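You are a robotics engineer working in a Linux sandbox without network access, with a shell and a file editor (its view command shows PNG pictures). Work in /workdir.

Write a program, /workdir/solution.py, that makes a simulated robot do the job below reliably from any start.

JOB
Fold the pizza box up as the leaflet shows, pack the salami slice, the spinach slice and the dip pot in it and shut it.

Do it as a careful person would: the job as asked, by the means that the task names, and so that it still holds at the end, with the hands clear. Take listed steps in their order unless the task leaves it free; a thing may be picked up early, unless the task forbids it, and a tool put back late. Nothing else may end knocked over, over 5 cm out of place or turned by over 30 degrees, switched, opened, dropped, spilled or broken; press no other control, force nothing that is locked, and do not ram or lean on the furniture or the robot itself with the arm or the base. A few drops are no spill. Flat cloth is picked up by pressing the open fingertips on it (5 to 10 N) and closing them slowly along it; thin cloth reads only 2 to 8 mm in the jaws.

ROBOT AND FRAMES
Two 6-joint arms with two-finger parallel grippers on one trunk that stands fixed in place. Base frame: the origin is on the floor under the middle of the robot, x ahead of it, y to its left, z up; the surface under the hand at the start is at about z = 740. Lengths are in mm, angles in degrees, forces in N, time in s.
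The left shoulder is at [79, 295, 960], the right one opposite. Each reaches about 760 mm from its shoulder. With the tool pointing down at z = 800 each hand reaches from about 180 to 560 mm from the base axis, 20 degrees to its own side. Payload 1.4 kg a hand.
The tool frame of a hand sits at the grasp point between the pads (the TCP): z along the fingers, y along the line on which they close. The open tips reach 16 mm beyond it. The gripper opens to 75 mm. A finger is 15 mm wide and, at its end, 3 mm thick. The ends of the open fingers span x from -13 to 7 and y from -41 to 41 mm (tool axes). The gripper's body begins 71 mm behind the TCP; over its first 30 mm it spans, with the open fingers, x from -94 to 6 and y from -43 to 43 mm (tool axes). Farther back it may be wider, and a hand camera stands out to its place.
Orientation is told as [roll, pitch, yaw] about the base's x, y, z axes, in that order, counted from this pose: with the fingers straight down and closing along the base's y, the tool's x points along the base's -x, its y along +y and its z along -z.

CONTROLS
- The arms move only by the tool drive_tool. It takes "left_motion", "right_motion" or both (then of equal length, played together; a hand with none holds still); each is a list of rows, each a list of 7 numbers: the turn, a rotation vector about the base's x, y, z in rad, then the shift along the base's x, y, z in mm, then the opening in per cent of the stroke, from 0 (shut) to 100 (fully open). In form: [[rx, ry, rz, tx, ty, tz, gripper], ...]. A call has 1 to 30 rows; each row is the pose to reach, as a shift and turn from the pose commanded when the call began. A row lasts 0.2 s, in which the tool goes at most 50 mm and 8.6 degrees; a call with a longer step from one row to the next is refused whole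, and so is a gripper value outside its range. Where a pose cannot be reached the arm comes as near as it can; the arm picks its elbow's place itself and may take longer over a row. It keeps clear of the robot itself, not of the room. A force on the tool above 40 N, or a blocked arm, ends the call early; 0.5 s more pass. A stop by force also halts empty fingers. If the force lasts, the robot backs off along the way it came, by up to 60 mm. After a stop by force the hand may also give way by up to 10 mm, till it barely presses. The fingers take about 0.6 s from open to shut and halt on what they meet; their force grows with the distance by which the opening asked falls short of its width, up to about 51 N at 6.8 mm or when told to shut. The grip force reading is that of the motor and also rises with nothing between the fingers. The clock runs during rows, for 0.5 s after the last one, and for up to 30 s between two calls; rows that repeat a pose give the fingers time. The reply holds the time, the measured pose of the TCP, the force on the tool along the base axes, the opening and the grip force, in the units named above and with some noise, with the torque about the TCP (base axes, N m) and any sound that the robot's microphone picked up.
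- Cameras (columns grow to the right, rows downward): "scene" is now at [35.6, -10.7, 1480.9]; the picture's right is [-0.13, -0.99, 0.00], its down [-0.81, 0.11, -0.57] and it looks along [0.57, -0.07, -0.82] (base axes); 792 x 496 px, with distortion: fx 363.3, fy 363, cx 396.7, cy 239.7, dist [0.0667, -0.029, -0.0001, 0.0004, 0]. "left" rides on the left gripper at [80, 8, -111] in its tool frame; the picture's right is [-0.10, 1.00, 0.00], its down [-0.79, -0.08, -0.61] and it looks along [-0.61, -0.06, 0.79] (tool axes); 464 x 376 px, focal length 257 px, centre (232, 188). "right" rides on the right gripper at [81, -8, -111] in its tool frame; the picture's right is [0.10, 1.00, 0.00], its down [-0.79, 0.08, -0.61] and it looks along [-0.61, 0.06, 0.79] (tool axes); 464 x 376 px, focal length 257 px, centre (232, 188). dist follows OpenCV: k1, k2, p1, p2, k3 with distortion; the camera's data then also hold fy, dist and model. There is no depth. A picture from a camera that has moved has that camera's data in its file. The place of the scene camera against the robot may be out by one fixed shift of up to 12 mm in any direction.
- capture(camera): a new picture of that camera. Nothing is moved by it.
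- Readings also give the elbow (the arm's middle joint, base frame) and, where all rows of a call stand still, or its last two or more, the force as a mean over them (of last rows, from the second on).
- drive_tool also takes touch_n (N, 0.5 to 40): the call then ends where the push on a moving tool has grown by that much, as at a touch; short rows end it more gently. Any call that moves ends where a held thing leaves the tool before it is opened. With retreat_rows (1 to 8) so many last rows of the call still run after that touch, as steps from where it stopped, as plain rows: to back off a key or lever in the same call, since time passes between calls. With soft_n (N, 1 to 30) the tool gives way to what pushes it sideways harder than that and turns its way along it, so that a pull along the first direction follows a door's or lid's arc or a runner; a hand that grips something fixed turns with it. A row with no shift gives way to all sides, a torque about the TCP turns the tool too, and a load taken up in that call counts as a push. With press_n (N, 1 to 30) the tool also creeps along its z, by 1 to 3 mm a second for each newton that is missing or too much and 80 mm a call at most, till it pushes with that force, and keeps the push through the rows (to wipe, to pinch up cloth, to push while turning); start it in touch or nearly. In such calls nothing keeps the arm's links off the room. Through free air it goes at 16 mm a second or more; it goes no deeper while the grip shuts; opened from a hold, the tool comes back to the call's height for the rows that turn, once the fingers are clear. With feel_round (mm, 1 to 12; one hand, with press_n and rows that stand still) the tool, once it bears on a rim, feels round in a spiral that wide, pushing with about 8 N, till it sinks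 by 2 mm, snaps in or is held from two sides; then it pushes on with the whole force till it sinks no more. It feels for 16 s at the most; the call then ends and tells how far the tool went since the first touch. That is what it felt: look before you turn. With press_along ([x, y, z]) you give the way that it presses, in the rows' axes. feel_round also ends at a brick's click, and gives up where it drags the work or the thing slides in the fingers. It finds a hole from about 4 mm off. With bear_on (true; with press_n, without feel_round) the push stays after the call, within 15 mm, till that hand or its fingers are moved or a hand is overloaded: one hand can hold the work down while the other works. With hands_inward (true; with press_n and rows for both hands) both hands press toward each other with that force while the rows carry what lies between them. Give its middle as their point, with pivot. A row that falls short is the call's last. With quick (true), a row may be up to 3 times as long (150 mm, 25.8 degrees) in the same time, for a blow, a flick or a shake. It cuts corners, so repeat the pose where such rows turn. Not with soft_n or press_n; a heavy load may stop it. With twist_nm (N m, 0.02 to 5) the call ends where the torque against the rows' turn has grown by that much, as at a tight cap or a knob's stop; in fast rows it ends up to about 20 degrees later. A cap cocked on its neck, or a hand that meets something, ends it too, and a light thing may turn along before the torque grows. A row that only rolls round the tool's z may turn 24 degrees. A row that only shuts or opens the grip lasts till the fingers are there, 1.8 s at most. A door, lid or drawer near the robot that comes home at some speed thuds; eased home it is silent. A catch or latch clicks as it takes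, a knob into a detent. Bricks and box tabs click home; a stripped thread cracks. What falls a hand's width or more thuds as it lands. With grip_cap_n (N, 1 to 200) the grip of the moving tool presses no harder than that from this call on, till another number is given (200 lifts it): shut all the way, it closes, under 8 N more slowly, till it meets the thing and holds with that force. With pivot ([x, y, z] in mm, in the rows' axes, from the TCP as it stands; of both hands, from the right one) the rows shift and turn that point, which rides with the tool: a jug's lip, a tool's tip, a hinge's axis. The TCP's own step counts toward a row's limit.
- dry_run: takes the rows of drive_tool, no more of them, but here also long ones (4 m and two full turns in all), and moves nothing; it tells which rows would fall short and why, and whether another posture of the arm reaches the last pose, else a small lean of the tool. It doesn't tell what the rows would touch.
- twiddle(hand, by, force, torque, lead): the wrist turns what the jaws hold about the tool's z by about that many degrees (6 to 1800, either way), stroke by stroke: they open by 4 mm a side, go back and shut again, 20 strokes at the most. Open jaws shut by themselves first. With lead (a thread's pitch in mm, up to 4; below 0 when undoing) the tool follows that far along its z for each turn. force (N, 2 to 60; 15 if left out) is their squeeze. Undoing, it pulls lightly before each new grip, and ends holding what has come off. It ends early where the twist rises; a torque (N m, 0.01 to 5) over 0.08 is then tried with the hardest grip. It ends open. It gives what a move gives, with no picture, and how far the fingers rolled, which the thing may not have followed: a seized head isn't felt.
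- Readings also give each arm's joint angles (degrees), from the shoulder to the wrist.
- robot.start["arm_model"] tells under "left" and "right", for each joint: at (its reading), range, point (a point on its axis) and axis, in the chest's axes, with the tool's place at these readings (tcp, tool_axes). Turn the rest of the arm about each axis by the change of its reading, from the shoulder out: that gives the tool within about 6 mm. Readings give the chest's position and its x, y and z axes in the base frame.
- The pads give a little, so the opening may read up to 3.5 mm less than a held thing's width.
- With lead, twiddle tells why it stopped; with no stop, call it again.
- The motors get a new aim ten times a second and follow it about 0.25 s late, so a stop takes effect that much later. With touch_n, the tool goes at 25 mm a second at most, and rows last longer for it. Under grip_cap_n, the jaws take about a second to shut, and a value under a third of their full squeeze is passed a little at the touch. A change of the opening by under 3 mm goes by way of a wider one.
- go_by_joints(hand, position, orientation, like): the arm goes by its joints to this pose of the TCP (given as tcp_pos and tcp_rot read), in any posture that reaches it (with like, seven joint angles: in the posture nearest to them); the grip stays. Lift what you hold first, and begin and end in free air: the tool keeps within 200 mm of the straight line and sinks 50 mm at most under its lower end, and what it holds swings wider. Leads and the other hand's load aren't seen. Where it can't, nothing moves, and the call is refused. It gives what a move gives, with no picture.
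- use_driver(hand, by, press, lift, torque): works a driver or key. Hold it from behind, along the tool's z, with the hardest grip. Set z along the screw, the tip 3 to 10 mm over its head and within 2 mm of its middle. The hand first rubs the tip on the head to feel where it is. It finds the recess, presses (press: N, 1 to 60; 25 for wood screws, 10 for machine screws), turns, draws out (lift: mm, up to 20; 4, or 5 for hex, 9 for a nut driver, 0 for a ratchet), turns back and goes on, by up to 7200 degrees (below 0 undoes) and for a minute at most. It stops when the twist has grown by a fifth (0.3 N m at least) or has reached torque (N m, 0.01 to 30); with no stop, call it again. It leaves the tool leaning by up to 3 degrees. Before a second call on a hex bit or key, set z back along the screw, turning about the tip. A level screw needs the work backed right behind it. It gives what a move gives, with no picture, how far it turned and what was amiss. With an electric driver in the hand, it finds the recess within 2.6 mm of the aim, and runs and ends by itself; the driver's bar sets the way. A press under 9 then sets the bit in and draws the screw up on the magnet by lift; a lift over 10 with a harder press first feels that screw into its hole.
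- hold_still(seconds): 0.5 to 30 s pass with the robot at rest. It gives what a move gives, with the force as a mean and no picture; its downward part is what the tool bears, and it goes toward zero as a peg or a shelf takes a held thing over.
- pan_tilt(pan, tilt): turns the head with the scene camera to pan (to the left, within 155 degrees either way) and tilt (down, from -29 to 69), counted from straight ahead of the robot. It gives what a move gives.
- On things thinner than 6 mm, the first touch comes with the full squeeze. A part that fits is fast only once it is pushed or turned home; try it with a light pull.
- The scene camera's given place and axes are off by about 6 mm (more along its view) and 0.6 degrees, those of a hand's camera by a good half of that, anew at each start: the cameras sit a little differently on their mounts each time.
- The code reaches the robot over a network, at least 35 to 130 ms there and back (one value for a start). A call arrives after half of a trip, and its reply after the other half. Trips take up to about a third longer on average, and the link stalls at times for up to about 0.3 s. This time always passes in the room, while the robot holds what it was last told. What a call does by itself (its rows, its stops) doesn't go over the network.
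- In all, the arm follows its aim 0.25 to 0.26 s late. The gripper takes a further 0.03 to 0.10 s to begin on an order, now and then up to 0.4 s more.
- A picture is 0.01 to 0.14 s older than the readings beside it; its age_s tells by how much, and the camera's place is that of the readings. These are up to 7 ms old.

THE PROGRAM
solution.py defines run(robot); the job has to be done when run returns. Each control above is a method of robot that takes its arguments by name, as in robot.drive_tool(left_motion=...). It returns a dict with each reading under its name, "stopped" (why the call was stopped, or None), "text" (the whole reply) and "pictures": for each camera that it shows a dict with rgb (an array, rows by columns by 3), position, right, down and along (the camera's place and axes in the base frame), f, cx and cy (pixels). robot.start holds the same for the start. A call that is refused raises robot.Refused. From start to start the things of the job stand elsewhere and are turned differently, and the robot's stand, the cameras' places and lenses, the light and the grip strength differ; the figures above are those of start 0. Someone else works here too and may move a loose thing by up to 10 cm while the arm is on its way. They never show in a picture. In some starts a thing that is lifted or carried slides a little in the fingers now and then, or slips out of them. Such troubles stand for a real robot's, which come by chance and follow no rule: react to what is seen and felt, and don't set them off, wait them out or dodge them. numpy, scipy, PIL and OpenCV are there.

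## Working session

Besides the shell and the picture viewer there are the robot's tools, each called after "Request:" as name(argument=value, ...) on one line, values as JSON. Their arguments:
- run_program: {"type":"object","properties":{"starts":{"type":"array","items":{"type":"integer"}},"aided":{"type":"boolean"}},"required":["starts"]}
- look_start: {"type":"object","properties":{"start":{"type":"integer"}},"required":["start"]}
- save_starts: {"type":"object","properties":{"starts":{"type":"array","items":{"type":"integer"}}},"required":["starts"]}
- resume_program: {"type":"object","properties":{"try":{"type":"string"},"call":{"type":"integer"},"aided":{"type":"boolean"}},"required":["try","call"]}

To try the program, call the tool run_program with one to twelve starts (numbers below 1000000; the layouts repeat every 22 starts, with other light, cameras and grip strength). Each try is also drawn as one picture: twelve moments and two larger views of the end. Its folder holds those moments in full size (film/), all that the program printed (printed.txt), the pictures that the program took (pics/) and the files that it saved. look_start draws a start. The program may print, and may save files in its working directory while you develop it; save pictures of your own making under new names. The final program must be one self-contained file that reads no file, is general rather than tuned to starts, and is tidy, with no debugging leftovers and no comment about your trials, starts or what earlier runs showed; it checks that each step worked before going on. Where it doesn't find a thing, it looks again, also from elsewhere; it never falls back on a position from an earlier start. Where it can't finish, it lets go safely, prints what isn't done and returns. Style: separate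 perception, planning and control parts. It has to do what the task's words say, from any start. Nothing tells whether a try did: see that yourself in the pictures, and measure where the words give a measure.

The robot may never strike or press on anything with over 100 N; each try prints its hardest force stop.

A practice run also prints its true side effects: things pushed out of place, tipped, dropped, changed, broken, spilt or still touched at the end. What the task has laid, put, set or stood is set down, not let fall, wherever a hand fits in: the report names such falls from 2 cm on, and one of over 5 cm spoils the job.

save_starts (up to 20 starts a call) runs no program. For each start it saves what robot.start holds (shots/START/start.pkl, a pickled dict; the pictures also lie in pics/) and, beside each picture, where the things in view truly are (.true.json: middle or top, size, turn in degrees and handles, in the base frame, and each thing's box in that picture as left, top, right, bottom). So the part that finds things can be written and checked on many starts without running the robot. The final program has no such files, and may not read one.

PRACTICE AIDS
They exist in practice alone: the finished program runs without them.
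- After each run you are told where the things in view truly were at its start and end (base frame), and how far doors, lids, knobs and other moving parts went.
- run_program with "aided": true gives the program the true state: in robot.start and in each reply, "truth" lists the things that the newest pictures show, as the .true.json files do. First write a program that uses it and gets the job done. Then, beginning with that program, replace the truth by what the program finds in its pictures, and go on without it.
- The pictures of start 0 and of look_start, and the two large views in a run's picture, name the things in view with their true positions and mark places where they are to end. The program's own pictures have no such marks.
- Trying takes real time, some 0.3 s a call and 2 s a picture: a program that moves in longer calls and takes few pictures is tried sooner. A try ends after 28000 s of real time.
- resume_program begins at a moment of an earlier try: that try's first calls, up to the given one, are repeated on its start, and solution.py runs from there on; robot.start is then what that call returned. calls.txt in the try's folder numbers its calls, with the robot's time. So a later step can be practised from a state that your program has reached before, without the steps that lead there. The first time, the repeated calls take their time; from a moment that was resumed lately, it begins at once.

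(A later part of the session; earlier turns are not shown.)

View /workdir/runs/098_start117/film.png

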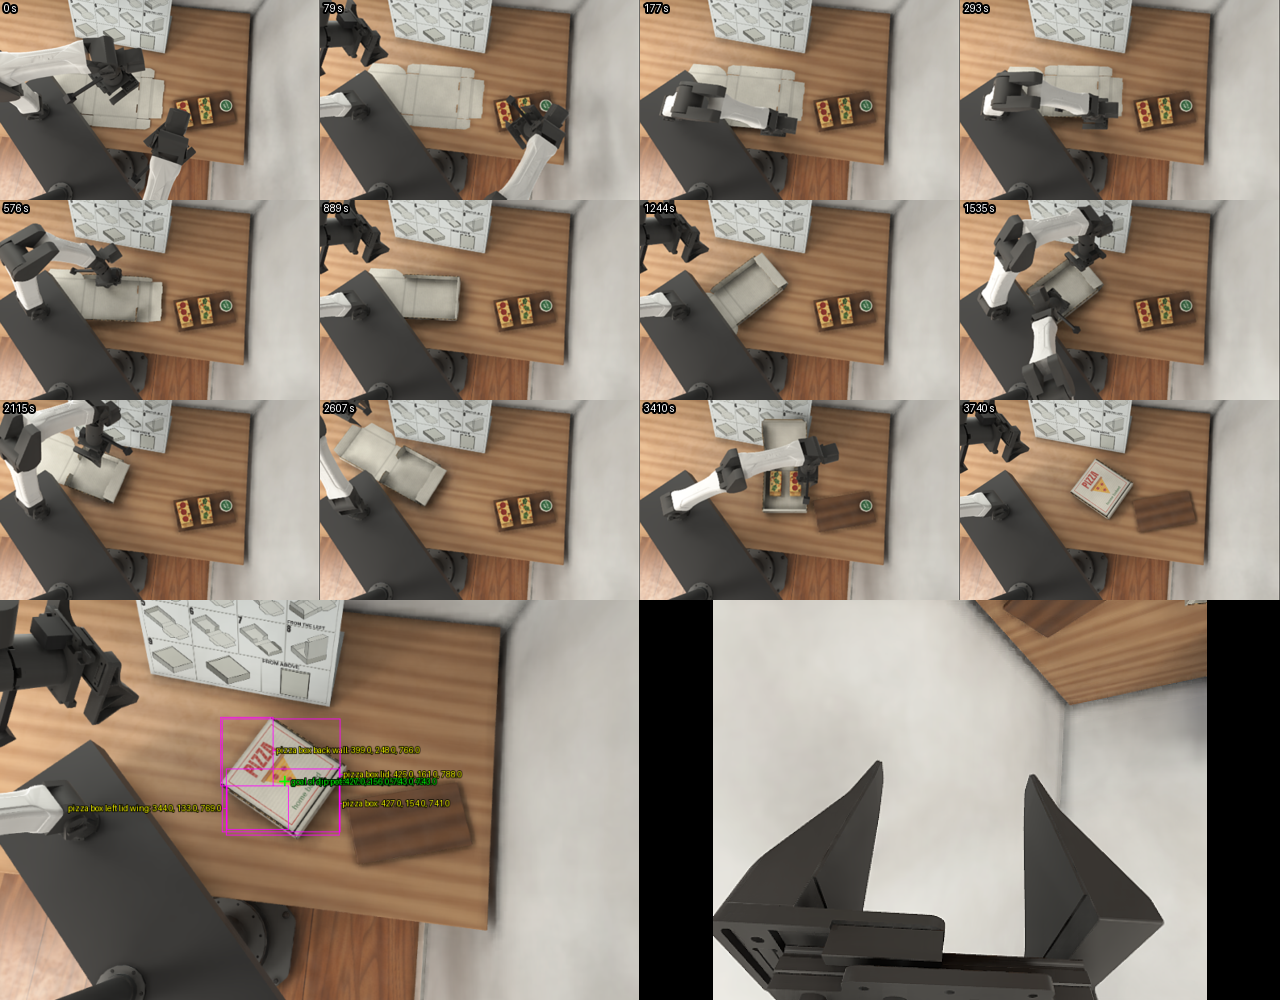

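```bash
cd /workdir/dev; W=210 ./lf 98 117 299 700 | grep -v "^ST\|^R " | awk '/^==|^M|^A|^SL|TROUBLE|PRINT|fw=|click/' | cut -c1-230 | head -90
```

```text
== 299 roll the front wall clock 714
A right 6.6 cost 4.0 1s
307 l g0/30 F0,2,16 @1,64,3 r g0/42 F1,-2,1 @-34,-85,88 lfe=89 fw=85 wt=8 iw=33 rs=83 rfe=89
308 l g0/29 F0,0,17 @0,65,3 r g32/44 F-3,3,2 @-41,-85,14 pb=312,191,49 ls=86 lfe=90 fw=90 wt=27 iw=120 rs=85 rfe=90
M 356 l137/142~1 r130/138~3 l174/177~0 r142/153~3 l174/177~0 r127/137~2 err -1,0,0.0 fw 89(90) wt 56(72) iw 91(106)
== 356 roll the front wall clock 855
SL left [-92.04118985 -40.          31.49511816] 9 370,200,90.0
M 370 l134/135~0 l134/141~2 err -2,0,-0.6 wt 57(72) iw 90(106)
A left 5.9 cost 2.5 81s
381 l g19/3 F0,-7,2 @25,-87,3 r g0/42 F2,2,16 @-51,39,0 pb=366,204,93 fw=89 wt=64 iw=106
382 l g10/10 F1,-1,2 @25,-92,4 r g0/42 F1,0,16 @-51,40,0 fw=90 wt=66 iw=114
420 l g70/0 F1,5,0 @26,-94,77 pb=368,205,90 ls=85 lfe=85 fw=52 wt=44 iw=71 rs=85 rfe=84
M 424 l175/176~15 l192/231~9 l174/177~0 l191/220~10 l173/175~0 l190/219~9 err -1,-3,-0.3 fw 54(52) wt 74(44) iw 39(71)
== 424 roll the front wall clock 1038
SL left [93.64237543  0.         31.42340601] 9 330,240,90.0
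M 437 l106/116~1 l227/277~1 err -1,-4,-0.4 wt 69(44) iw 43(70)
A left 8.6 cost 2.5 20s
448 l g75/3 F1,-3,-1 @31,-62,50 r g0/42 F1,4,16 @-52,35,2 pb=329,241,92 ls=84 lfe=94 fw=91 wt=43 iw=68 rfe=94
449 l g20/17 F2,-1,13 @27,-86,21 r g0/42 F0,3,15 @-52,36,2 pb=324,244,94 ls=86 lfe=90 fw=89 wt=49 iw=109 rs=86 rfe=90
450 l g10/3 F1,1,2 @27,-94,4 r g0/42 F-2,1,1 @-49,32,8 pb=324,245,93 ls=88 fw=90 wt=65 iw=114 rs=88 stopped in row 14 (left hand): the held thing left the tool; the commanded pose is now the measured one
451 l g24/1 F0,1,1 @26,-88,4 r g0/42 F1,0,0 @-47,38,10 pb=330,246,93 fw=89 wt=61 iw=101 stopped in row 2 (left hand): the held thing left the tool; the commanded pose is now the measured one
452 l g10/6 F1,-2,1 @26,-93,4 r g0/42 F1,1,15 @-53,35,2 pb=323,245,93 fw=90 wt=70 iw=110
490 l g70/0 F1,0,-1 @27,-95,80 pb=331,244,91 ls=85 lfe=85 fw=52 wt=44 iw=71 rs=85 rfe=84
M 495 l93/179~13 l152/183~7 l97/199~5 l157/174~1 l97/201~2 l153/170~0 l133/146~15 l230/267~4 l132/143~1 l233/270~2 l131/141~0 l232/269~2 err -0,-2,0.0 fw 54(52) wt 50(44) iw 63(71)
== 495 roll the front wall clock 1213
A left 7.8 cost 2.8 3s
506 l g75/0 F0,-6,-1 @32,-61,50 r g0/42 F0,4,15 @-53,37,2 pb=330,246,92 lfe=93 fw=91 wt=43 iw=68 rfe=93
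507 l g21/6 F0,-3,12 @26,-87,22 r g0/42 F0,3,15 @-53,38,1 pb=325,249,95 ls=86 lfe=90 fw=89 wt=50 iw=108 rs=86 rfe=90
508 l g10/6 F1,3,-1 @25,-94,4 r g0/42 F1,-1,-1 @-51,34,8 pb=325,251,94 ls=88 fw=90 wt=66 iw=114 rs=88 stopped in row 14 (left hand): the held thing left the tool; the commanded pose is now the measured one
M 552 l125/134~1 l134/140~2 l123/134~0 l132/140~2 l125/134~0 l132/139~2 err -0,1,-0.0 fw 88(90) wt 86(73) iw 91(106)
== 552 roll the front wall clock 1365
A left 4.9 cost 2.8 2s
603 l g70/0 F0,-1,0 @25,-95,79 pb=314,252,92 ls=85 lfe=85 fw=52 wt=44 iw=70 rs=85 rfe=85
M 608 l118/135~13 l224/263~4 l125/135~1 l230/264~1 l123/133~0 l231/266~1 err 0,-1,-0.8 fw 54(52) wt 53(44) iw 60(70)
== 608 roll the front wall clock 1502
A left 4.5 cost 2.8 2s
618 l g75/0 F0,-3,0 @30,-61,49 r g0/42 F1,3,15 @-53,38,2 pb=311,255,93 lfe=93 fw=91 wt=43 iw=68 rs=84 rfe=93
619 l g20/2 F0,-1,0 @27,-88,23 r g0/43 F2,0,0 @-48,36,8 pb=308,259,95/1 ls=87 lfe=90 fw=89 wt=56 iw=107 rs=87 rfe=90 stopped in row 16 (left hand): the held thing left the tool; the commanded pose is now the me
620 l g10/17 F1,-2,0 @21,-93,4 r g0/43 F0,1,16 @-52,40,1 pb=307,258,95 ls=88 fw=90 wt=64 iw=116 rs=88
M 662 l119/126~0 l129/139~0 l116/125~0 l172/179~1 l117/125~0 l170/179~1 err -0,-0,-0.7 fw 89(90) wt 88(72) iw 87(107)
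== 662 fold the left back ear clock 1639
SL left [-92.02357219 -40.          31.49543085] 9 410,220,80.0
M 673 l120/120~1 r181/216~1 err -1,-0,-0.3 wt 79(72) iw 100(107)
A right 8.6 cost 5.5 12s
684 r g2/56 F-1,0,0 @-94,127,30 ls=84 fw=52 wt=41 iw=70 rs=84 rfe=85
M 700 l67/133~0 r137/236~3 l69/134~2 r132/235~0 l67/133~0 r135/236~3 l69/134~2 r132/235~0 l67/133~0 r136/236~3 l75/229~24 l69/134~2 r134/236~0 l101/225~1 l66/132~0 r137/237~5 l63/231~29 l70/134~2 r133/235~0 l10
== 700 fold the right back ear clock 1775
A left 10.9 cost 6.8 0s
```

```bash
cd /workdir/dev; W=210 ./lf 98 129 418 600 | grep -v "^ST\|^R " | awk '/^==|^M|^A|^SL|TROUBLE|PRINT|rbe=|click/' | cut -c1-200 | head -64
```

```text
== 418 fold the right back ear clock 1071
A left 9.6 cost 6.8 1s
431 l g3/60 F-1,-1,1 @93,131,32 pb=413,-35,12 rbe=0 rs=88
432 l g2/60 F-5,3,2 @55,81,33 r g0/44 F0,0,12 @-49,-45,3 pb=418,-35,9 rbe=112
434 l g32/0 F5,-4,0 @47,116,81 r g0/44 F1,1,12 @-50,-45,3 rbe=65
M 441 r194/204~1 l243/255~2 r194/204~0 l243/255~2 err -2,0,0.3 rbe 66(65)
== 441 fold the right back ear clock 1134
SL left [-92.26956625   0.          31.49012784] 9 350,20,10.0
M 454 l146/157~0 l214/229~3 err -0,1,-0.0
A left 10.0 cost 3.8 11s
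467 l g2/60 F0,-1,0 @54,110,35 pb=355,20,10 rbe=67
468 l g3/60 F-1,1,2 @63,68,34 r g0/44 F1,-1,13 @2,-44,5 pb=352,13,13 rbe=132 rs=88
469 pb=353,13,13 iw=102 rbe=134
470 l g32/0 F-4,3,-1 @46,99,81 r g0/44 F0,-1,13 @2,-45,5 pb=358,19,9 wt=77 rbe=79
M 477 r239/269~1 l190/215~0 r239/269~0 l189/214~0 err -1,1,0.5 rbe 81(79)
== 477 fold the right back ear clock 1229
A left 9.1 cost 3.8 1s
487 l g2/60 F2,-2,0 @50,100,33 pb=359,20,10 rbe=81 rs=89
488 l g3/60 F-4,3,2 @63,66,33 r g0/46 F1,-1,13 @-2,-42,3 pb=359,9,16 rbe=132 rs=88
489 pb=360,9,16/1 rbe=134
490 l g32/0 F0,0,-1 @44,98,80 r g0/46 F2,0,9 @-5,-44,3 pb=367,17,11 rbe=80
M 497 r216/223~0 l196/220~0 r216/223~0 l195/219~0 err -1,1,-0.4 rbe 81(80)
== 497 fold the right back ear clock 1292
A left 8.9 cost 3.8 1s
508 l g2/60 F1,-2,1 @51,98,34 pb=368,18,11 rbe=82
509 l g4/60 F-4,5,3 @63,68,33 r g0/41 F0,-1,12 @-5,-42,4 pb=370,8,17 rbe=132
510 pb=370,8,18 rbe=134
511 l g32/0 F1,0,-2 @43,98,80 r g0/41 F2,0,8 @-6,-43,4 pb=377,15,12 rbe=80
M 518 r211/215~0 l196/218~0 r210/215~0 l202/225~0 err -1,1,0.0 rbe 81(80)
== 518 fold the right back ear clock 1356
A left 8.8 cost 4.9 1s
528 l g2/60 F2,-2,1 @49,99,33 rbe=82
529 l g4/60 F-4,4,4 @63,66,32 r g0/46 F0,-2,12 @-2,-43,4 pb=379,5,19 rbe=132
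530 pb=380,4,19/1 rbe=134
531 l g32/0 F-1,1,-1 @43,98,78 r g0/46 F1,0,9 @-5,-43,3 pb=386,12,14 rbe=80
M 538 r206/211~0 l184/206~0 r203/207~0 l184/206~0 err -1,2,-0.1 rbe 81(80)
== 538 fold the right back ear clock 1420
A left 8.1 cost 4.9 1s
549 l g2/60 F0,-1,0 @50,99,32 rbe=81
550 l g3/61 F-4,4,2 @62,68,32 r g0/43 F-1,-3,12 @-1,-41,4 pb=389,-1,21/1 rbe=130
551 pb=391,-1,22/1 iw=103 rbe=133
552 l g32/0 F-4,2,-2 @44,98,79 r g0/43 F1,-1,10 @-5,-42,3 pb=396,8,16 rbe=80
M 559 r196/199~0 l193/209~0 r195/199~0 l193/209~0 err -1,1,0.2 rbe 81(80)
== 559 fold the right back ear clock 1484
A left 7.0 cost 4.9 1s
569 l g2/61 F-1,1,1 @49,100,33 rbe=82
570 l g3/60 F0,1,1 @63,66,33 r g0/46 F-1,-1,12 @-2,-42,4 pb=398,-2,23 rbe=132
571 pb=399,-2,23/1 rbe=133
572 l g32/0 F0,1,-1 @43,98,79 r g0/46 F2,-1,9 @-5,-43,4 pb=405,7,18 rbe=80
M 579 r195/197~0 l197/212~0 r195/197~0 l198/213~0 err -1,1,-0.5 rbe 81(80)
== 579 fold the right back ear clock 1549
A left 5.7 cost 4.9 1s
590 l g2/60 F1,-2,-1 @51,100,34 pb=405,8,18 rbe=81
591 l g4/59 F-1,2,2 @64,65,33 r g0/46 F-1,0,12 @-5,-43,4 pb=406,0,24 rbe=134
592 pb=407,0,24 rbe=135
593 l g32/0 F-1,2,-2 @44,97,80 r g0/46 F0,0,10 @-7,-44,3 pb=413,8,19 rbe=80
M 600 r195/200~0 l198/214~0 r195/200~0 l197/214~0 err -1,1,-0.4 rbe 82(80)
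== 600 fold the lid flap clock 1614
A left 11.1 cost 0.0 0s
```

```bash
cd /workdir/dev; sed -i "s/09\[1-9\]/098/" rl.py; ./py rl.py 2>&1 | cut -c1-330;  ALL=1 W=200 ./lf 98 117 1162 1225 | grep -v "^ST" | cut -c1-170 | sed -n '14,50p'
```

```text
098 112 [('10', '-44,-89,4')] F5@74,-89,55 F7:-88,54 w60 F14:-88,53 w61 F17:-87,53 w68 w71 F21:-87,51 w80 CLICKCLICK w79 |  0,1,0.6 fw 89(90) wt 27(79) iw 108(100)
098 116 [('12', '-43,-89,5')] F4@75,-88,55 w60 F9:-88,54 F14:-87,53 w62 w63 F17:-87,52 w68 w72 F20:-87,50 w77 w80 CLICKCLICK w78 |  1,-3,-0.3 fw 92(90) wt 90(78) iw 91(101)
098 117 [('10', '-48,-92,5')] F4@72,-94,55 F8:-95,54 w60 F13:-94,52 F17:-94,51 w64 w66 F19:-93,49 w74 w75 F24:-93,48 w76 w77 F25:-93,47 w78 F26:-93,47 F27:-93,47 w79 F28:-94,47 F29:-93,47 F28:-93,47 F27:-93,47 w75 w72 |  -1,0,0.0 fw 89(90) wt 56(72) iw 91(106)
098 117 [] w71 w64 w66 F5@-84,-96,55 F7:-96,53 F13:-93,51 w67 F12:-94,51 w68 F12:-94,51 w69 F14:-94,51 w70 F14:-94,51 F13:-94,51 w71 F13:-94,51 F13:-94,51 F14:-94,51 F14:-94,50 w72 F14:-93,50 w44 |  -1,-3,-0.3 fw 54(52) wt 74(44) iw 39(71)
098 117 [] w43 F13@27,-86,21 w49 w65 w61 w70 F5:-98,53 F9:-98,52 F13:-96,50 w71 F13:-97,50 F14:-98,50 F14:-98,50 F14:-98,50 F13:-98,50 F14:-98,50 F13:-98,50 w72 F13:-98,50 F14:-98,50 F14:-98,50 w44 |  -0,-2,0.0 fw 54(52) wt 50(44) iw 63(71)
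098 117 [('10', '24,-93,4')] F4@-85,-98,55 F8:-97,53 F13:-96,51 w67 w68 F14:-96,51 w69 w70 F13:-96,51 F12:-96,51 w71 F14:-96,51 w72 F14:-96,50 w73 F13:-96,50 F13:-96,50 F12:-96,50 w74 F13:-96,50 F13:-96,50 w73 |  -0,1,-0.0 fw 88(90) wt 86(73) iw 91(106)
098 117 [('10', '26,-93,4')] F4@-86,-100,53 w67 F8:-100,52 F13:-98,50 F13:-98,50 F13:-98,50 w68 F14:-98,50 F13:-98,50 F12:-98,50 F13:-98,50 F14:-98,50 w69 F13:-98,50 F13:-99,50 F14:-99,50 w44 |  0,-1,-0.8 fw 54(52) wt 53(44) iw 60(70)
098 117 [('10', '21,-93,4')] F5@-86,-99,54 F9:-98,52 F14:-97,50 w67 w68 F13:-97,50 w69 F13:-97,50 w70 F12:-96,50 F12:-96,50 w71 F14:-96,50 w72 F13:-96,50 F13:-96,50 F13:-96,50 F13:-96,50 F14:-96,50 w73 w72 |  -0,-0,-0.7 fw 89(90) wt 88(72) iw 87(107)
098 120 [] F18@-49,66,3 F18:65,4 w8 F18:66,3 w12 F18:66,3 w35 w54 w55 w58 w60 F6:-91,55 F9:-91,55 F14:-90,54 w61 F18:-90,53 F23:-90,53 w62 w64 F24:-90,53 w66 w69 F27:-89,51 w74 w80 CLICKCLICK w78 |  0,-1,-0.5 fw 90(90) wt 47(78) iw 91(101)
098 122 [('10', '-45,-92,5')] F6@74,-91,55 w60 F9:-91,54 F14:-91,53 w62 w63 F17:-90,51 w76 w79 F21:-90,50 w80 CLICKCLICK w78 |  -0,0,0.3 fw 90(90) wt 27(78) iw 105(101)
098 123 [] F17@-49,68,3 F15:67,3 w7 F17:68,3 w39 w54 w59 w60 F6:-90,55 F9:-89,54 w61 F14:-89,52 F18:-89,51 w62 F20:-89,50 w68 w71 F23:-88,48 w80 CLICKCLICK w79 |  -1,-4,0.1 fw 94(90) wt 42(79) iw 107(100)
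098 124 [('10', '-42,-91,12')] F4@73,-89,56 F7:-89,54 F14:-88,53 w61 F17:-88,53 F20:-88,52 w63 w65 F22:-87,51 w69 w74 F26:-87,49 w80 CLICKCLICK w79 |  -2,-0,-0.2 fw 90(90) wt 76(79) iw 107(100)
098 126 [] F16@-51,68,4 F4:-216,9 F18:68,4 w8 F16:69,3 w16 F19:69,4 w46 F17:68,4 w57 w59 w60 F6:-91,55 F9:-89,54 w61 F14:-89,53 w62 w63 F18:-89,52 w67 w69 F21:-87,50 w80 CLICKCLICK w79 |  -0,1,0.4 fw 92(90) wt 5(79) iw 107(100)
098 127 [] F16@-52,68,3 F16:67,3 w7 F14:68,3 w32 w55 w57 w56 w58 w57 w59 w60 F5:-92,55 F8:-93,54 F13:-92,52 w61 F17:-92,51 F20:-92,50 w63 w64 F22:-92,49 w70 w73 F25:-91,47 w80 CLICKCLICK w79 |  -1,3,0.1 fw 86(90) wt 88(79) iw 100(100)
098 128 [('10', '-41,-94,10')] w60 F6@71,-93,55 F9:-92,54 w61 F20:-93,50 w66 w68 F22:-92,48 w78 w80 CLICKCLICK w78 |  -1,-1,-0.4 fw 90(90) wt 81(78) iw 100(101)
098 129 [('11', '-46,-89,5')] F6@74,-91,55 w59 F8:-90,54 F14:-90,53 w60 w61 F16:-89,51 w70 w73 F21:-88,49 w80 CLICKCLICK w79 |  -1,0,-0.5 fw 90(90) wt 81(79) iw 100(100)
098 131 [] F15@-49,42,3 F16:42,3 w8 F16:43,3 w20 w46 w57 F20:42,2 w59 w60 F5:-90,54 F8:-90,53 F13:-90,51 w62 w64 F18:-89,50 w66 w68 F20:-89,49 w72 w77 F23:-88,47 w80 CLICKCLICK w78 |  -1,10,-0.6 fw 76(90) wt 92(78) iw 31(101)
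098 131 [] F14@-52,72,2 F14:70,3 F14:72,2 w75 w74 w73 F15:70,2 w71 w70 w69 F4:-90,53 F8:-91,52 F12:-90,51 w70 w71 F16:-90,49 w75 w76 F21:-89,47 w80 CLICKCLICK w78 |  -1,2,0.2 fw 89(90) wt 27(78) iw 98(100)
1174 l g24/0 F0,0,-1 @-89,-45,97
1175 l g75/0 F0,0,0 @-9,15,144
1177 l g75/0 F1,1,1 @-51,-79,112
M 1178 l173/204~1 l73/92~4 err 3,-3,-1.2 wt 52(44) iw 63(71) rfe 90(83)
A right 5.4 cost 1.1 40s
1179 l g0/43 F-1,-1,1 @-46,38,73
R 1180 l146/197~0 err 3,-3,-0.9 wt 52(44) iw 63(71) rfe 90(83)
1181 l g0/43 F1,1,15 @-47,38,2
1182 r g75/0 F0,-1,2 @38,-107,95
R 1183 r85/113~2 err 5,-2,-1.1 wt 51(44) iw 63(71) rfe 90(83)
1184 l g0/43 F1,0,15 @-47,38,2 r g75/0 F-1,-3,2 @38,-104,42
1185 r g75/0 F-1,-3,1 @37,-105,38
1186 l g0/43 F1,5,14 @-48,33,2 r g75/0 F1,-14,1 @38,-62,50 pb=429,148,-39 ls=84 lfe=94 fw=91 wt=42 iw=66 rfe=94
1187 l g0/43 F1,2,15 @-49,33,2 r g21/9 F2,1,15 @33,-89,32 pb=435,151,-36 ls=86 lfe=91 fw=90 bw=33 iw=107 rs=86 rfe=91
1188 l g0/43 F0,1,15 @-48,35,2 r g9/16 F0,0,4 @27,-96,4 ls=88 lfe=90 wt=65 bw=32 iw=115 rs=88 rfe=90
1189 l g0/42 F1,1,1 @-50,36,7 pb=435,149,-37 wt=64 iw=112 stopped in row 6 (right hand): the held thing left the tool; the commanded pose is now the measured one
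1190 l g0/43 F1,0,-2 @-51,32,71 pb=436,150,-37 wt=66 iw=114
1191 l g0/42 F0,0,1 @-76,-94,106
R 1193 l8/17~0 err 0,-8,-3.1 wt 58(66) iw 121(114)
1194 l g0/43 F0,0,1 @-77,-95,64
1195 l g0/43 F0,0,1 @-77,-95,61
1196 l g0/44 F-5,0,7 @-76,-95,55 pb=436,149,-37
1198 l g0/43 F-2,1,8 @-77,-95,55
1200 l g0/43 F-2,1,13 @-78,-97,54 wt=68 iw=112
1202 l g0/43 F-2,-2,16 @-80,-97,52 wt=73 iw=107
1203 wt=74 iw=106
1204 l g0/43 F0,-2,17 @-82,-98,50 ls=89 wt=77 iw=103 rs=89
1205 wt=79 iw=101
1206 l g0/43 F-1,-2,17 @-82,-98,50 wt=80 iw=100
1207 heard: click, click
1208 l g0/43 F1,0,-2 @-78,-95,90
1209 l g0/43 F0,0,0 @-202,44,423
1210 r g70/0 F0,-4,-1 @28,-99,74 pb=436,144,-39 wt=79 bw=31
1211 r g75/0 F-3,7,0 @-21,-106,163 l=27
1214 r g75/0 F0,1,1 @151,-446,430
1215 l g74/0 F0,0,1 @-113,-19,188
M 1216 r78/86~0 l205/224~5 r77/85~0 l247/268~4 r77/85~0 l248/268~4 err 4,-2,-0.4 fw 88(90) wt 62(79) iw 91(100)
```

```bash
cd /workdir; sed -n 1,250p src/a_geom.py
```

```text
"""Folds a pizza box from its flat blank, packs two slices and a dip pot in it and shuts it.

Parts: geometry and models, perception, planning, control, and the job itself.
Lengths are in mm, angles in degrees, forces in N. Poses are 4 x 4 matrices.
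The box frame lies on the table under the middle of the box's floor:
x to the box's right, y toward the lid, z up.
"""
import contextlib
import copy
import functools
import itertools
import re
from dataclasses import dataclass, field, replace

import cv2
import numpy as np
from scipy.optimize import least_squares
from scipy.sparse.csgraph import dijkstra
from scipy.spatial import KDTree
from scipy.spatial.distance import cdist
from scipy.spatial.transform import Rotation

# =====================================================================================
# Geometry and models
# =====================================================================================

X, Y, UP = np.eye(3)
NOWHERE = np.zeros(3)
HANDS = ("left", "right")
TABLE = 740.0


def sind(angle):
    return np.sin(np.radians(angle))


def cosd(angle):
    return np.cos(np.radians(angle))


def atand(rise, run):
    return np.degrees(np.arctan2(rise, run))


def unit(vector):
    vector = np.asarray(vector, float)
    return vector / np.linalg.norm(vector, axis=-1, keepdims=True)


@functools.lru_cache
def turn_terms(*axis):
    cross = np.cross(np.eye(3), unit(axis))
    return np.eye(3) + cross @ cross, cross, -cross @ cross


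def turn(axis, angle):
    """Rotation matrix about an axis; an array of angles gives an array of matrices."""
    fixed, by_sine, by_cosine = turn_terms(*axis)
    angle = np.radians(angle)[..., None, None]
    return fixed + np.sin(angle) * by_sine + np.cos(angle) * by_cosine


def from_vector(degrees):
    return Rotation.from_rotvec(degrees, degrees=True).as_matrix()


def to_vector(matrix):
    return Rotation.from_matrix(matrix).as_rotvec(degrees=True)


def frame(z, x):
    """Axes with the given z, and x as near as may be to the given one."""
    z, x = unit(z), np.asarray(x, float)
    x = unit(x - z * (x @ z))
    return np.column_stack([x, np.cross(z, x), z])


def pose(axes, place):
    axes, place = np.asarray(axes), np.asarray(place)
    result = np.zeros(np.broadcast_shapes(axes.shape[:-2], place.shape[:-1]) + (4, 4))
    result[..., :3, :3], result[..., :3, 3], result[..., 3, 3] = axes, place, 1
    return result


def shift(vector):
    return pose(np.eye(3), vector)


def about(point, axes):
    """A turn about a point."""
    return pose(axes, point - axes @ point)


def on_table(x, y, yaw, height=0.0):
    return pose(turn(UP, yaw), np.stack(np.broadcast_arrays(x, y, TABLE + height), -1))


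def yaw_of(matrix):
    return atand(matrix[..., 1, 0], matrix[..., 0, 0])


def carry(where, points):
    """Points given in a frame, in the axes in which that frame is given."""
    place = where[..., :3, 3]
    return np.asarray(points, float) @ np.swapaxes(where[..., :3, :3], -1, -2) + (
        place if where.ndim == 2 else place[..., None, :])


def grid(*ranges):
    return np.stack(np.meshgrid(*ranges, indexing="ij"), -1).reshape(-1, len(ranges)).astype(float)


def apart(first, second):
    """The distance and the angle between two poses."""
    return np.linalg.norm([(second - first)[:3, 3], to_vector(second[:3, :3] @ first[:3, :3].T)], axis=1)


def between(first, second, share):
    spin = to_vector(second[:3, :3] @ first[:3, :3].T)
    return pose(from_vector(share * spin) @ first[:3, :3], (first + share * (second - first))[:3, 3])


invert = np.linalg.inv
STROKE = 75.0
TIP = shift([0, 0, 16.0])


def other_hand(hand):
    return HANDS[hand == "left"]


def hand_balls(side):
    """Balls that cover a hand: x, y, z from between the fingertips, radius, share of the gap in y."""
    finger = [(0, 1, -8, 6), (-9, 3, -26, 9), (-4, 6, -50, 11), (-30, 6, -50, 13),
              (-6, 11, -74, 14), (-40, 11, -72, 14), (-78, 11, -76, 15)]
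    balls = [(x, s * y, z, r, s / 2) for x, y, z, r in finger for s in (-1, 1)]
    balls += [(x, y, -96, 14, 0) for x in (-84, -44, -5) for y in (-29, 0, 29)]
    balls += [(-44, 0, z, 32, 0) for z in (-128, -160, -192)]
    balls += [(88, 8 * side, -133, 20, 0), (25, 3 * side, -137, 9, 0), (52, 5 * side, -137, 9, 0)]
    return np.array(balls, float)


class Arm:
    """One arm's kinematics. Poses are those of the point between the fingertips."""

    LOW = np.array([-148, -88, 28, -88, 2, -118.0])
    HIGH = np.array([173, 118, 175, 88, 178, 118.0])
    STIFFNESS, LEAD = np.radians([80, 80, 80, 10, 10, 10.0]) * 1000, 105.0
    UPPER, FORE, BEND, WRIST = 264.0, 252.24, 13.76, 74.1
    HAND = np.array([43.9, 0, 182.3])
    WEIGHT_AT = np.array([[-44, 0, -130.0]])
    ERROR_SPREADS = np.array([0.45, 0.4, 0.5, 2.7, 1.6, 1.6, 2, 1.5, 1.5, 0.25, 0.2, 0.25, 0.3, 0.3, 0.3])
    STAND_SHIFTS = np.array([[5.1, 1, 4.6, 4, -0.9, -0.3], [1.4, 1.4, -0.2, 0, -2, 0.7], [-1.7, -1.6, -0.2, -0.4, 0.5, 0.1]])

    def __init__(self, name):
        self.name = name
        self.side = 1.0 if name == "left" else -1.0
        self.base = np.array([60, 300 * self.side, 960.0])
        self.offsets, self.flex, self.stand = np.zeros(6), np.zeros(6), shift(self.base)
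        self.shape = hand_balls(self.side)
        self.radii = np.r_[self.shape[:, 3], 33, 38, 30, [37] * 9, 50, [38] * 4]

    def calibrate(self, errors):
        """Takes in how the real arm differs from what its motors tell: six joint offsets, a shift
        and a tilt of its stand (the shift goes with the offsets), and the wrist's sag."""
        self.offsets = errors[:6]
        moved = self.STAND_SHIFTS @ self.offsets * [1, self.side, 1] + errors[6:9] - 2.4 * UP
        self.stand = pose(turn(Y, errors[9] - 1.07), self.base + moved)
        self.flex = np.array([0, 0.13, 0.12, 0.65 + errors[10], 1.1 + errors[11], 0]) / 100

    def chain(self, q):
        """The tip's pose, and a point on each joint's axis and that axis, at joint angles q."""
        q, s = np.asarray(q, float), self.side
        swing = self.stand[:3, :3] @ turn(UP, -s * q[..., 0])
        upper, fore, wrist = (swing @ turn(Y, q[..., 1:k].sum(-1)) for k in (2, 3, 4))
        hand = wrist @ turn(X, -s * (q[..., 4] - 90)) @ turn(UP, -s * q[..., 5])
        shoulder = self.stand[:3, 3] + 20 * swing[..., 0]
        elbow = shoulder + self.UPPER * upper[..., 2]
        pitch = elbow + fore @ np.array([-60, 0, 245.0])
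        yaw = pitch + self.WRIST * wrist[..., 2]
        points = np.stack([self.stand[:3, 3] + 0 * shoulder, shoulder, elbow, pitch, yaw, yaw], -2)
        axes = np.stack([-s * swing[..., 2], *[swing[..., 1]] * 3, -s * wrist[..., 0], -s * hand[..., 2]], -2)
        return pose(hand, yaw + hand @ self.HAND), points, axes

    def forward(self, q):
        return self.chain(q)[0]

    def joints(self, tip):
        """Joint angles for a tip pose; beyond reach the elbow comes out below its range."""
        tip = invert(self.stand) @ tip
        s, axes = self.side, tip[..., :3, :3]
        centre = tip[..., :3, 3] - axes @ self.HAND
        swing = atand(centre[..., 1], centre[..., 0])
        axes = turn(UP, -swing) @ axes
        pitch = atand(axes[..., 0, 2], axes[..., 2, 2]) % 360
        lean = np.degrees(np.arcsin(np.clip(axes[..., 1, 2], -1, 1)))
        axes = turn(X, lean) @ turn(Y, -pitch) @ axes
        roll = atand(axes[..., 1, 0], axes[..., 0, 0])
        out = np.hypot(centre[..., 0], centre[..., 1]) - 20 - self.WRIST * sind(pitch)
        rise = centre[..., 2] - self.WRIST * cosd(pitch)
        stretch = (out ** 2 + rise ** 2 - self.UPPER ** 2 - self.FORE ** 2) / (2 * self.UPPER * self.FORE)
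        bend = np.degrees(np.arccos(np.clip(stretch, -1, 1)))
        lift = atand(out, rise) - atand(self.FORE * sind(bend), self.UPPER + self.FORE * cosd(bend))
        elbow = bend + self.BEND - 40 * np.maximum(stretch - 1, 0)
        return np.stack([-s * swing, lift, elbow, pitch - lift - elbow, 90 + s * lean, -s * roll], -1)

    def slack(self, q):
        """Degrees left to the nearest end of a joint's range."""
        return np.minimum(q - self.LOW, self.HIGH - q).min(-1)

    def aim(self, q, force=NOWHERE, point=NOWHERE):
        """The angles to ask of the motors so that the soft joints stand at q and exert a force at a point.
        The force is cut back where the aim would lead the hand so far that the robot takes itself for blocked."""
        tip, points, axes = self.chain(q)
        sag = -self.flex * np.cross(axes, carry(tip, self.WEIGHT_AT) - points)[..., 2]
        levers = np.cross(axes, point[..., None, :] - points)
        give = (levers * force[..., None, :]).sum(-1) / self.STIFFNESS
        lead = np.linalg.norm((np.radians(give)[..., None] * levers).sum(-2), axis=-1, keepdims=True)
        return q - self.offsets - sag + give * self.LEAD / np.maximum(lead, self.LEAD)

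    def from_motors(self, angles):
        q = angles + self.offsets
        return q + angles - self.aim(q)

    def balls(self, q, gap):
        """Middles of the balls (of size self.radii) that cover the hand and the arm."""
        tip, points, axes = self.chain(q)
        local = self.shape[:, :3] + np.asarray(gap, float)[..., None, None] * self.shape[:, 4:] * Y
        hand = local @ np.swapaxes(tip[..., :3, :3], -1, -2) + tip[..., None, :3, 3]
        shoulder, elbow, pitch, yaw = (points[..., k, :] for k in (1, 2, 3, 4))
        rest = [yaw + self.side * d * axes[..., 4, :] for d in (45, 75, 0)]
        rest += [pitch + d * axes[..., 3, :] for d in (-12, 12)]
        rest += [pitch + t * (elbow - pitch) for t in np.linspace(0.13, 1, 8)]
        rest += [elbow + t * (shoulder - elbow) for t in (0.14, 0.28, 0.41, 0.53)]
        return np.concatenate([hand, np.stack(rest, -2)], -2)


ARMS = {name: Arm(name) for name in HANDS}
IDEAL_ARMS = {name: Arm(name) for name in HANDS}
BEAM = np.array([[-65, -430, 798], [160, 430, 893.0]])
CARD = 3.0
BOARD = np.array([140, 250, 10.0])
FOODS = {"salami slice": np.array([50, 112, 20.0]), "spinach slice": np.array([50, 112, 20.0]),
         "dip pot": np.array([51, 51, 24.0])}
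LEAFLET_FACE = turn(X, -20) @ UP


class Panel:
    """A convex panel of the flat blank: its crease's middle, the way out from it, and its outline."""
```

```bash
cd /workdir; sed -n 375,586p src/c_plan.py
```

```text
class Room:
    """What the arms and the box have to keep clear of. Loose things are blocks: their underside's pose and their size."""

    LENGTH = 1190.0

    def __init__(self):
        self.leaflet = self.corner = self.depth = None
        self.things, self.underfoot = {}, None

    def furnish(self, corner, leaflet, board):
        """The work keeps within LENGTH of the wall at the table's right end, and before the backs of the leaflet and the board."""
        self.corner, self.leaflet, self.things["board"] = corner, leaflet, (board, BOARD)
        backs = np.vstack([carry(leaflet, grid([-210, 210], [190], [0])), carry(board, rectangle(BOARD, 0, 5)[0])])
        self.depth = carry(invert(corner), backs)[:, 1].max() + 10

    def around(self, name):
        """The room as it is for a hand that comes down on this thing, to which the board is just raised ground."""
        room = copy.copy(self)
        room.things = {other: self.things[other] for other in FOODS if other in self.things and other != name}
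        room.underfoot = self.things["board"][0]
        return room

    def height(self, points):
        if self.underfoot is None:
            return points[..., 2] - TABLE
        over_board = (np.abs(carry(invert(self.underfoot), points)[..., :2]) < BOARD[:2] / 2 + 20).all(-1)
        return points[..., 2] - TABLE - BOARD[2] * over_board

    @staticmethod
    def trunk(points):
        distance = np.minimum(box_distance(points, *BEAM), np.hypot(points[..., 0] + 10, points[..., 1]) - 90)
        for arm in ARMS.values():
            distance = np.minimum(distance, box_distance(points, arm.base - [10, 10, 70], arm.base + 10) - 45)
        return distance

    def fixtures(self, points):
        """The distance to the walls, to the loose things, and to the leaflet as a wedge behind its foot."""
        if self.leaflet is None:
            return np.inf
        x, y, z = np.moveaxis(carry(invert(self.leaflet), points), -1, 0)
        faces = np.stack([z * LEAFLET_FACE[1] - y * LEAFLET_FACE[2], z - 265, np.abs(x) - 210], -1)
        within = -box_distance(carry(invert(self.corner), points)[..., :2], [-self.LENGTH, -np.inf], [10, self.depth])
        distance = np.minimum(box_distance(faces, NOWHERE - np.inf, NOWHERE), within)
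        for where, size in self.things.values():
            distance = np.minimum(distance, box_distance(carry(invert(where), points), -size / [2, 2, 1], size / [2, 2, 1]))
        return distance

    def margin(self, arm, q, aim, gap, others=()):
        """The least of the joints' slack in degrees and half the clearance in mm, for each posture."""
        margins = np.minimum(arm.slack(aim), arm.slack(q - arm.offsets))
        some = margins > 0
        if some.any():
            both = bulk(arm, q[some], aim[some], np.broadcast_to(gap, some.shape)[some])
            clear = np.minimum(self.trunk(both).min(0), self.fixtures(both[0]) - 6) - arm.radii
            clear[:, 6:] = np.minimum(clear[:, 6:], (self.height(both[0]) - arm.radii)[:, 6:] * 2)
            clear = np.minimum(clear.min(-1), clearance(both, arm.radii, others).min(0) - 3)
            margins[some] = np.minimum(margins[some], clear / 2)
        return margins

    def margins(self, hand, keys, places, others=()):
        """The margin at each key, for each of the frames in which the keys may be given."""
        return self.margin(ARMS[hand], *postures(ARMS[hand], keys, places), others)

    def rate(self, hand, keys, places, others=()):
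        """The margin along a way, for each of the frames in which it may be given."""
        arm = ARMS[hand]
        margins = arm.slack(arm.joints(places[:, None] @ np.array([key.tip() for key in keys]))).min(-1)
        some = margins > 0
        if some.any():
            q, aim, gaps = postures(arm, keys, places[some])
            smooth = np.abs(np.diff(q[..., 5], axis=-1)).max(-1, initial=0) < 120
            margins[some] = np.where(smooth, self.margin(arm, q, aim, gaps, others).min(-1), -50)
        return margins

    def space(self, cloud, needs, places):
        """How far, at each place, the box's points keep from what is about, and `needs` lie on the table."""
        points = carry(places, cloud)
        free = np.minimum(self.fixtures(points), self.trunk(points) + 6 * (cloud[:, 2] < 54))
        free = np.minimum(free, carry(invert(self.corner), points)[..., 1] + 110)
        return np.minimum(free.min(-1), carry(invert(self.corner) @ places, needs)[..., 1].min(-1))

    def route(self, arm, start, goal, gap, others):
        """A way by the joints through free air: clear of `others`, above the table's things and ahead of the shoulder.
        Where no plain detour will do, the best one is improved by chance changes."""
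        def margins(q):
            over = (arm.balls(q, gap)[..., 2] - TABLE - arm.radii).min(-1)
            return np.column_stack([self.margin(arm, q, arm.aim(q), gap, others), over / 7, q[:, 1] + q[:, 2] / 2])

        def fill(corners):
            legs = []
            for a, b in zip(corners, corners[1:]):
                tips = arm.forward(np.linspace(a, b, 9))
                way = np.linalg.norm(np.diff(tips[:, :3, 3], axis=0), axis=1).max() * 8
                spin = np.linalg.norm(to_vector(tips[1:, :3, :3] @ np.swapaxes(tips[:-1, :3, :3], 1, 2)), axis=1).max() * 8
                legs.append(np.linspace(a, b, int(max(way / 30, spin / 7)) + 2)[1:])
            return np.vstack(legs)

        def raised(q, by):
            return q + np.array([0, -0.6, -0.4, min(1, (80 - q[3]) / by), 0, 0]) * by

        enough = np.clip(margins(np.array([start, goal])) - 1, 0, 8)
        middle = (start + goal) / 2
        detours = [[], [raised(middle, 10)], [raised(start, 12), raised(goal, 12)],
                   [raised(start, 30), raised(goal, 30)], [raised(start, 15), PARKED, raised(goal, 15)]]
        dice, best = np.random.default_rng(0), (-np.inf, None, None)
        detours += [[raised(middle, 20) + dice.normal(0, 20, 6)] for _ in range(40)]
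        for detour in detours + [None] * 200:
            if detour is None:
                detour = best[2] if len(best[2]) == 3 else best[1][(np.array([0.25, 0.5, 0.75]) * len(best[1])).astype(int)]
                detour = detour + dice.normal(0, 8, (3, 6)) * (dice.random((3, 1)) < 0.6)
            way = fill([start, *detour, goal])
            lack = np.minimum(margins(way) - np.linspace(*enough, len(way) + 1)[1:], 0).sum()
            best = max(best, (lack, way, detour), key=lambda each: each[0])
            if best[0] > -1:
                break
        return best[1]


PARKED = np.array([0, -28, 86, 76, 90, 0.0])
AMPLE, GOOD, ENOUGH = 10.0, 4.0, 1.5
BEARING = np.array([(-60, -70, 0), (60, -70, 0), (-60, 70, 0), (60, 70, 0), (0, 250, 0.0)])


@dataclass
class Option:
    """One way to do a step: the hand, its move, some keys that outline it, and how unwelcome it is."""
    hand: str
    move: object
    keys: list
    cost: float = 0.0
    holds: tuple = ()
    margin: float = -np.inf

    def score(self, margin=None):
        margin = self.margin if margin is None else margin
        return np.clip(margin, -10, AMPLE) - self.cost - 10 * (margin < GOOD) - 20 * (margin < ENOUGH)


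@dataclass
class Task:
    """All ways to do a step. Each help is a choice of keys for the other hand, with the part of the move's
    outline during which it is there. The box takes up `cloud`, and `needs` have to lie on the table.
    `check` gives a further margin for an option and a place of the box, which had better keep clear of `shuns`."""
    options: list
    cloud: np.ndarray
    helps: list = ()
    needs: np.ndarray = field(default_factory=BEARING.copy)
    check: object = None
    shuns: np.ndarray = ()

    def varied(self, variant):
        """After fruitless attempts, other options get their turn."""
        extras = np.random.default_rng(variant // 2).uniform(0, min(2 * (variant // 2), 5), len(self.options))
        return replace(self, options=[replace(option, cost=option.cost + extra) for option, extra in zip(self.options, extras)])


def cloud_of(*boxes):
    return np.unique((np.vstack([box.cloud() for box in boxes]) / 2).round() * 2, axis=0)


def standing(*boxes):
    """Points on those parts of the box that stand up from the table, in the box frame."""
    points = cloud_of(*boxes)
    return points[points[:, 2] > 12]


def hand_room(hand, keys, points, first=6):
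    """How far the hand, from its ball number `first` on, keeps from points at each key."""
    shape = ARMS[hand].shape[first:]
    middles = np.array([carry(key.tip(), shape[:, :3] + key.gap * shape[:, 4:] * Y) for key in keys])
    return clearance(middles, shape[:, 3], obstacles_of(points))


def clear_of(points, keys):
    return [key for key, room in zip(keys, hand_room("left", keys, points, 0)) if room > 12]


def floor_holds(force, rows, *boxes):
    """Ways for shut fingertips to press on the box's floor, clear of its walls."""
    slants = [(tilt, roll) for tilt in (8, 20, 32, 42) for roll in (-90, -45, 0, 45, 90, 180) if tilt < 40 or abs(roll) > 45]
    return clear_of(standing(*boxes), [
        Key(spot, pointing(heading, *slant), 0, -force * UP) for spot in grid((-50, 0, 50), rows, [CARD])
        for heading in range(0, 360, 45) for slant in slants])


def options_for(moves, walls=()):
    """Either hand's options from pairs of a move and its cost, leaving out those that touch the walls."""
    options = [Option(hand, move, move.outline(), cost) for move, cost in moves for hand in HANDS]
    return [option for option in options if not len(walls) or hand_room(option.hand, option.keys, walls).min() > 4]


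def flap_task(box, name):
    stiff = name.endswith("side")
    slides = [0] if name == "inner wall" else (-50, 0, 50) if stiff else (-25, 0, 25)
    moves = [(Flap(name, facing, tilt, slide, lean), abs(tilt) * 0.4 + abs(slide) * 0.05 + (40 - lean) * 0.4)
             for facing in (1, -1) for tilt in (-16, -8, 0, 8, 16) for slide in slides for lean in (40, 30)[:2 - stiff]]
    panel = PANELS[name]
    beyond = [panel.crease + (panel.length + 3) * panel.out + slide * panel.axis for slide in slides]
    return Task(options_for(moves, standing(box.folded({name: 0}))), cloud_of(box), needs=np.vstack([BEARING, beyond]))


def ear_task(box, name, last):
    """Where no hand can turn far enough at once, a part of the fold will do for a start."""
    first = box.angles[name]
    ends = [(last, 0)] + [(end, 12 - end / 20) for end in (75, 110) if end > 2 * first + 40]
    moves = [(Ear(name, facing, tilt, first, end), abs(tilt) * 0.2 + max(0, tilt + 6 * facing - 4) * 0.15 + cost)
             for facing in (1, -1) for tilt in range(-30, 26 - 5 * facing, 10) for end, cost in ends]
    holds = floor_holds(12, (-45, 0, 45), *(box.folded({name: angle}) for angle in (0, 90, last)))
    return Task(options_for(moves), cloud_of(box), [(holds, slice(None))])
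```

```bash
cd /workdir; sed -n '/^GOOD/,/^def plan_slide/p' src/c_plan.py | head -130; grep -n "^def \|^class \|^[A-Z_, ]* = " src/c_plan.py
```

```text
8:class Key:
46:class Flap:
53:    SHIFTS, DIPS = (0, -1.5, 2), (1, 2.5, 0, 4)
133:class Roll(Flap):
136:    LATCHED = {"front wall": 89.5, "wall top": 79, "inner wall": 100,
138:    PINCHED = {**LATCHED, "wall top": 58, "inner wall": 121}
207:def pointing(heading, tilt, roll):
212:class Ear:
215:    RADIUS, HEIGHT, SIDE = 33.0, 29.0, 84.0
248:def sweep(key, stations, steps=4):
253:def backward(angle):
258:def lid_crease(wall):
262:class Raise:
287:class Shut:
291:    UPRIGHT = {"back wall": 90, "lid": 57, "left back ear": 90, "right back ear": 90}
292:    TUCKED = 166.0
314:class Tuck:
318:    HINGE, BENT, LOW = lid_crease(90), 174.0, -1.0
345:def box_distance(points, low, high):
351:def clearance(middles, radii, obstacles):
360:def obstacles_of(middles, radii=0.0):
364:def postures(arm, keys, where):
371:def bulk(arm, q, aim, gap):
376:class Room:
379:    LENGTH = 1190.0
494:PARKED = np.array([0, -28, 86, 76, 90, 0.0])
495:AMPLE, GOOD, ENOUGH = 10.0, 4.0, 1.5
496:BEARING = np.array([(-60, -70, 0), (60, -70, 0), (-60, 70, 0), (60, 70, 0), (0, 250, 0.0)])
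500:class Option:
515:class Task:
532:def cloud_of(*boxes):
536:def standing(*boxes):
542:def hand_room(hand, keys, points, first=6):
549:def clear_of(points, keys):
553:def floor_holds(force, rows, *boxes):
561:def options_for(moves, walls=()):
567:def flap_task(box, name):
577:def ear_task(box, name, last):
587:def roll_task(box):
597:def raise_task(room, box):
607:def shut_task(box):
620:def best_hold(room, hand, holds, where, others, at_last):
632:def choose(room, task, where):
651:def slide_path(start, goal):
655:class Ways:
658:    GRID = on_table(*grid(range(210, 600, 20), range(-260, 380, 20), range(0, 360, 10)).T)
680:def find_station(room, box, task, later, elsewhere=False):
717:def plan_slide(room, box, goal):
742:class Carry:
745:    SLOTS = {"dip pot": [(0, -54)], "slice": [(-43, 29), (43, 29)]}
779:def grasps_of(name, skews=(0,), shorts=(-15, 0, 15, 30)):
791:def touches_of(name):
797:def reaching(room, name, grasps, costs, count):
808:def carry_task(room, box, name, options, goal=None):
819:def pack_task(room, box, name, packed):
833:def awkwardness(name, places):
840:def relay_task(room, box, name):
862:def viewpoint(room, target, earlier, postures_now, obstacles):
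```

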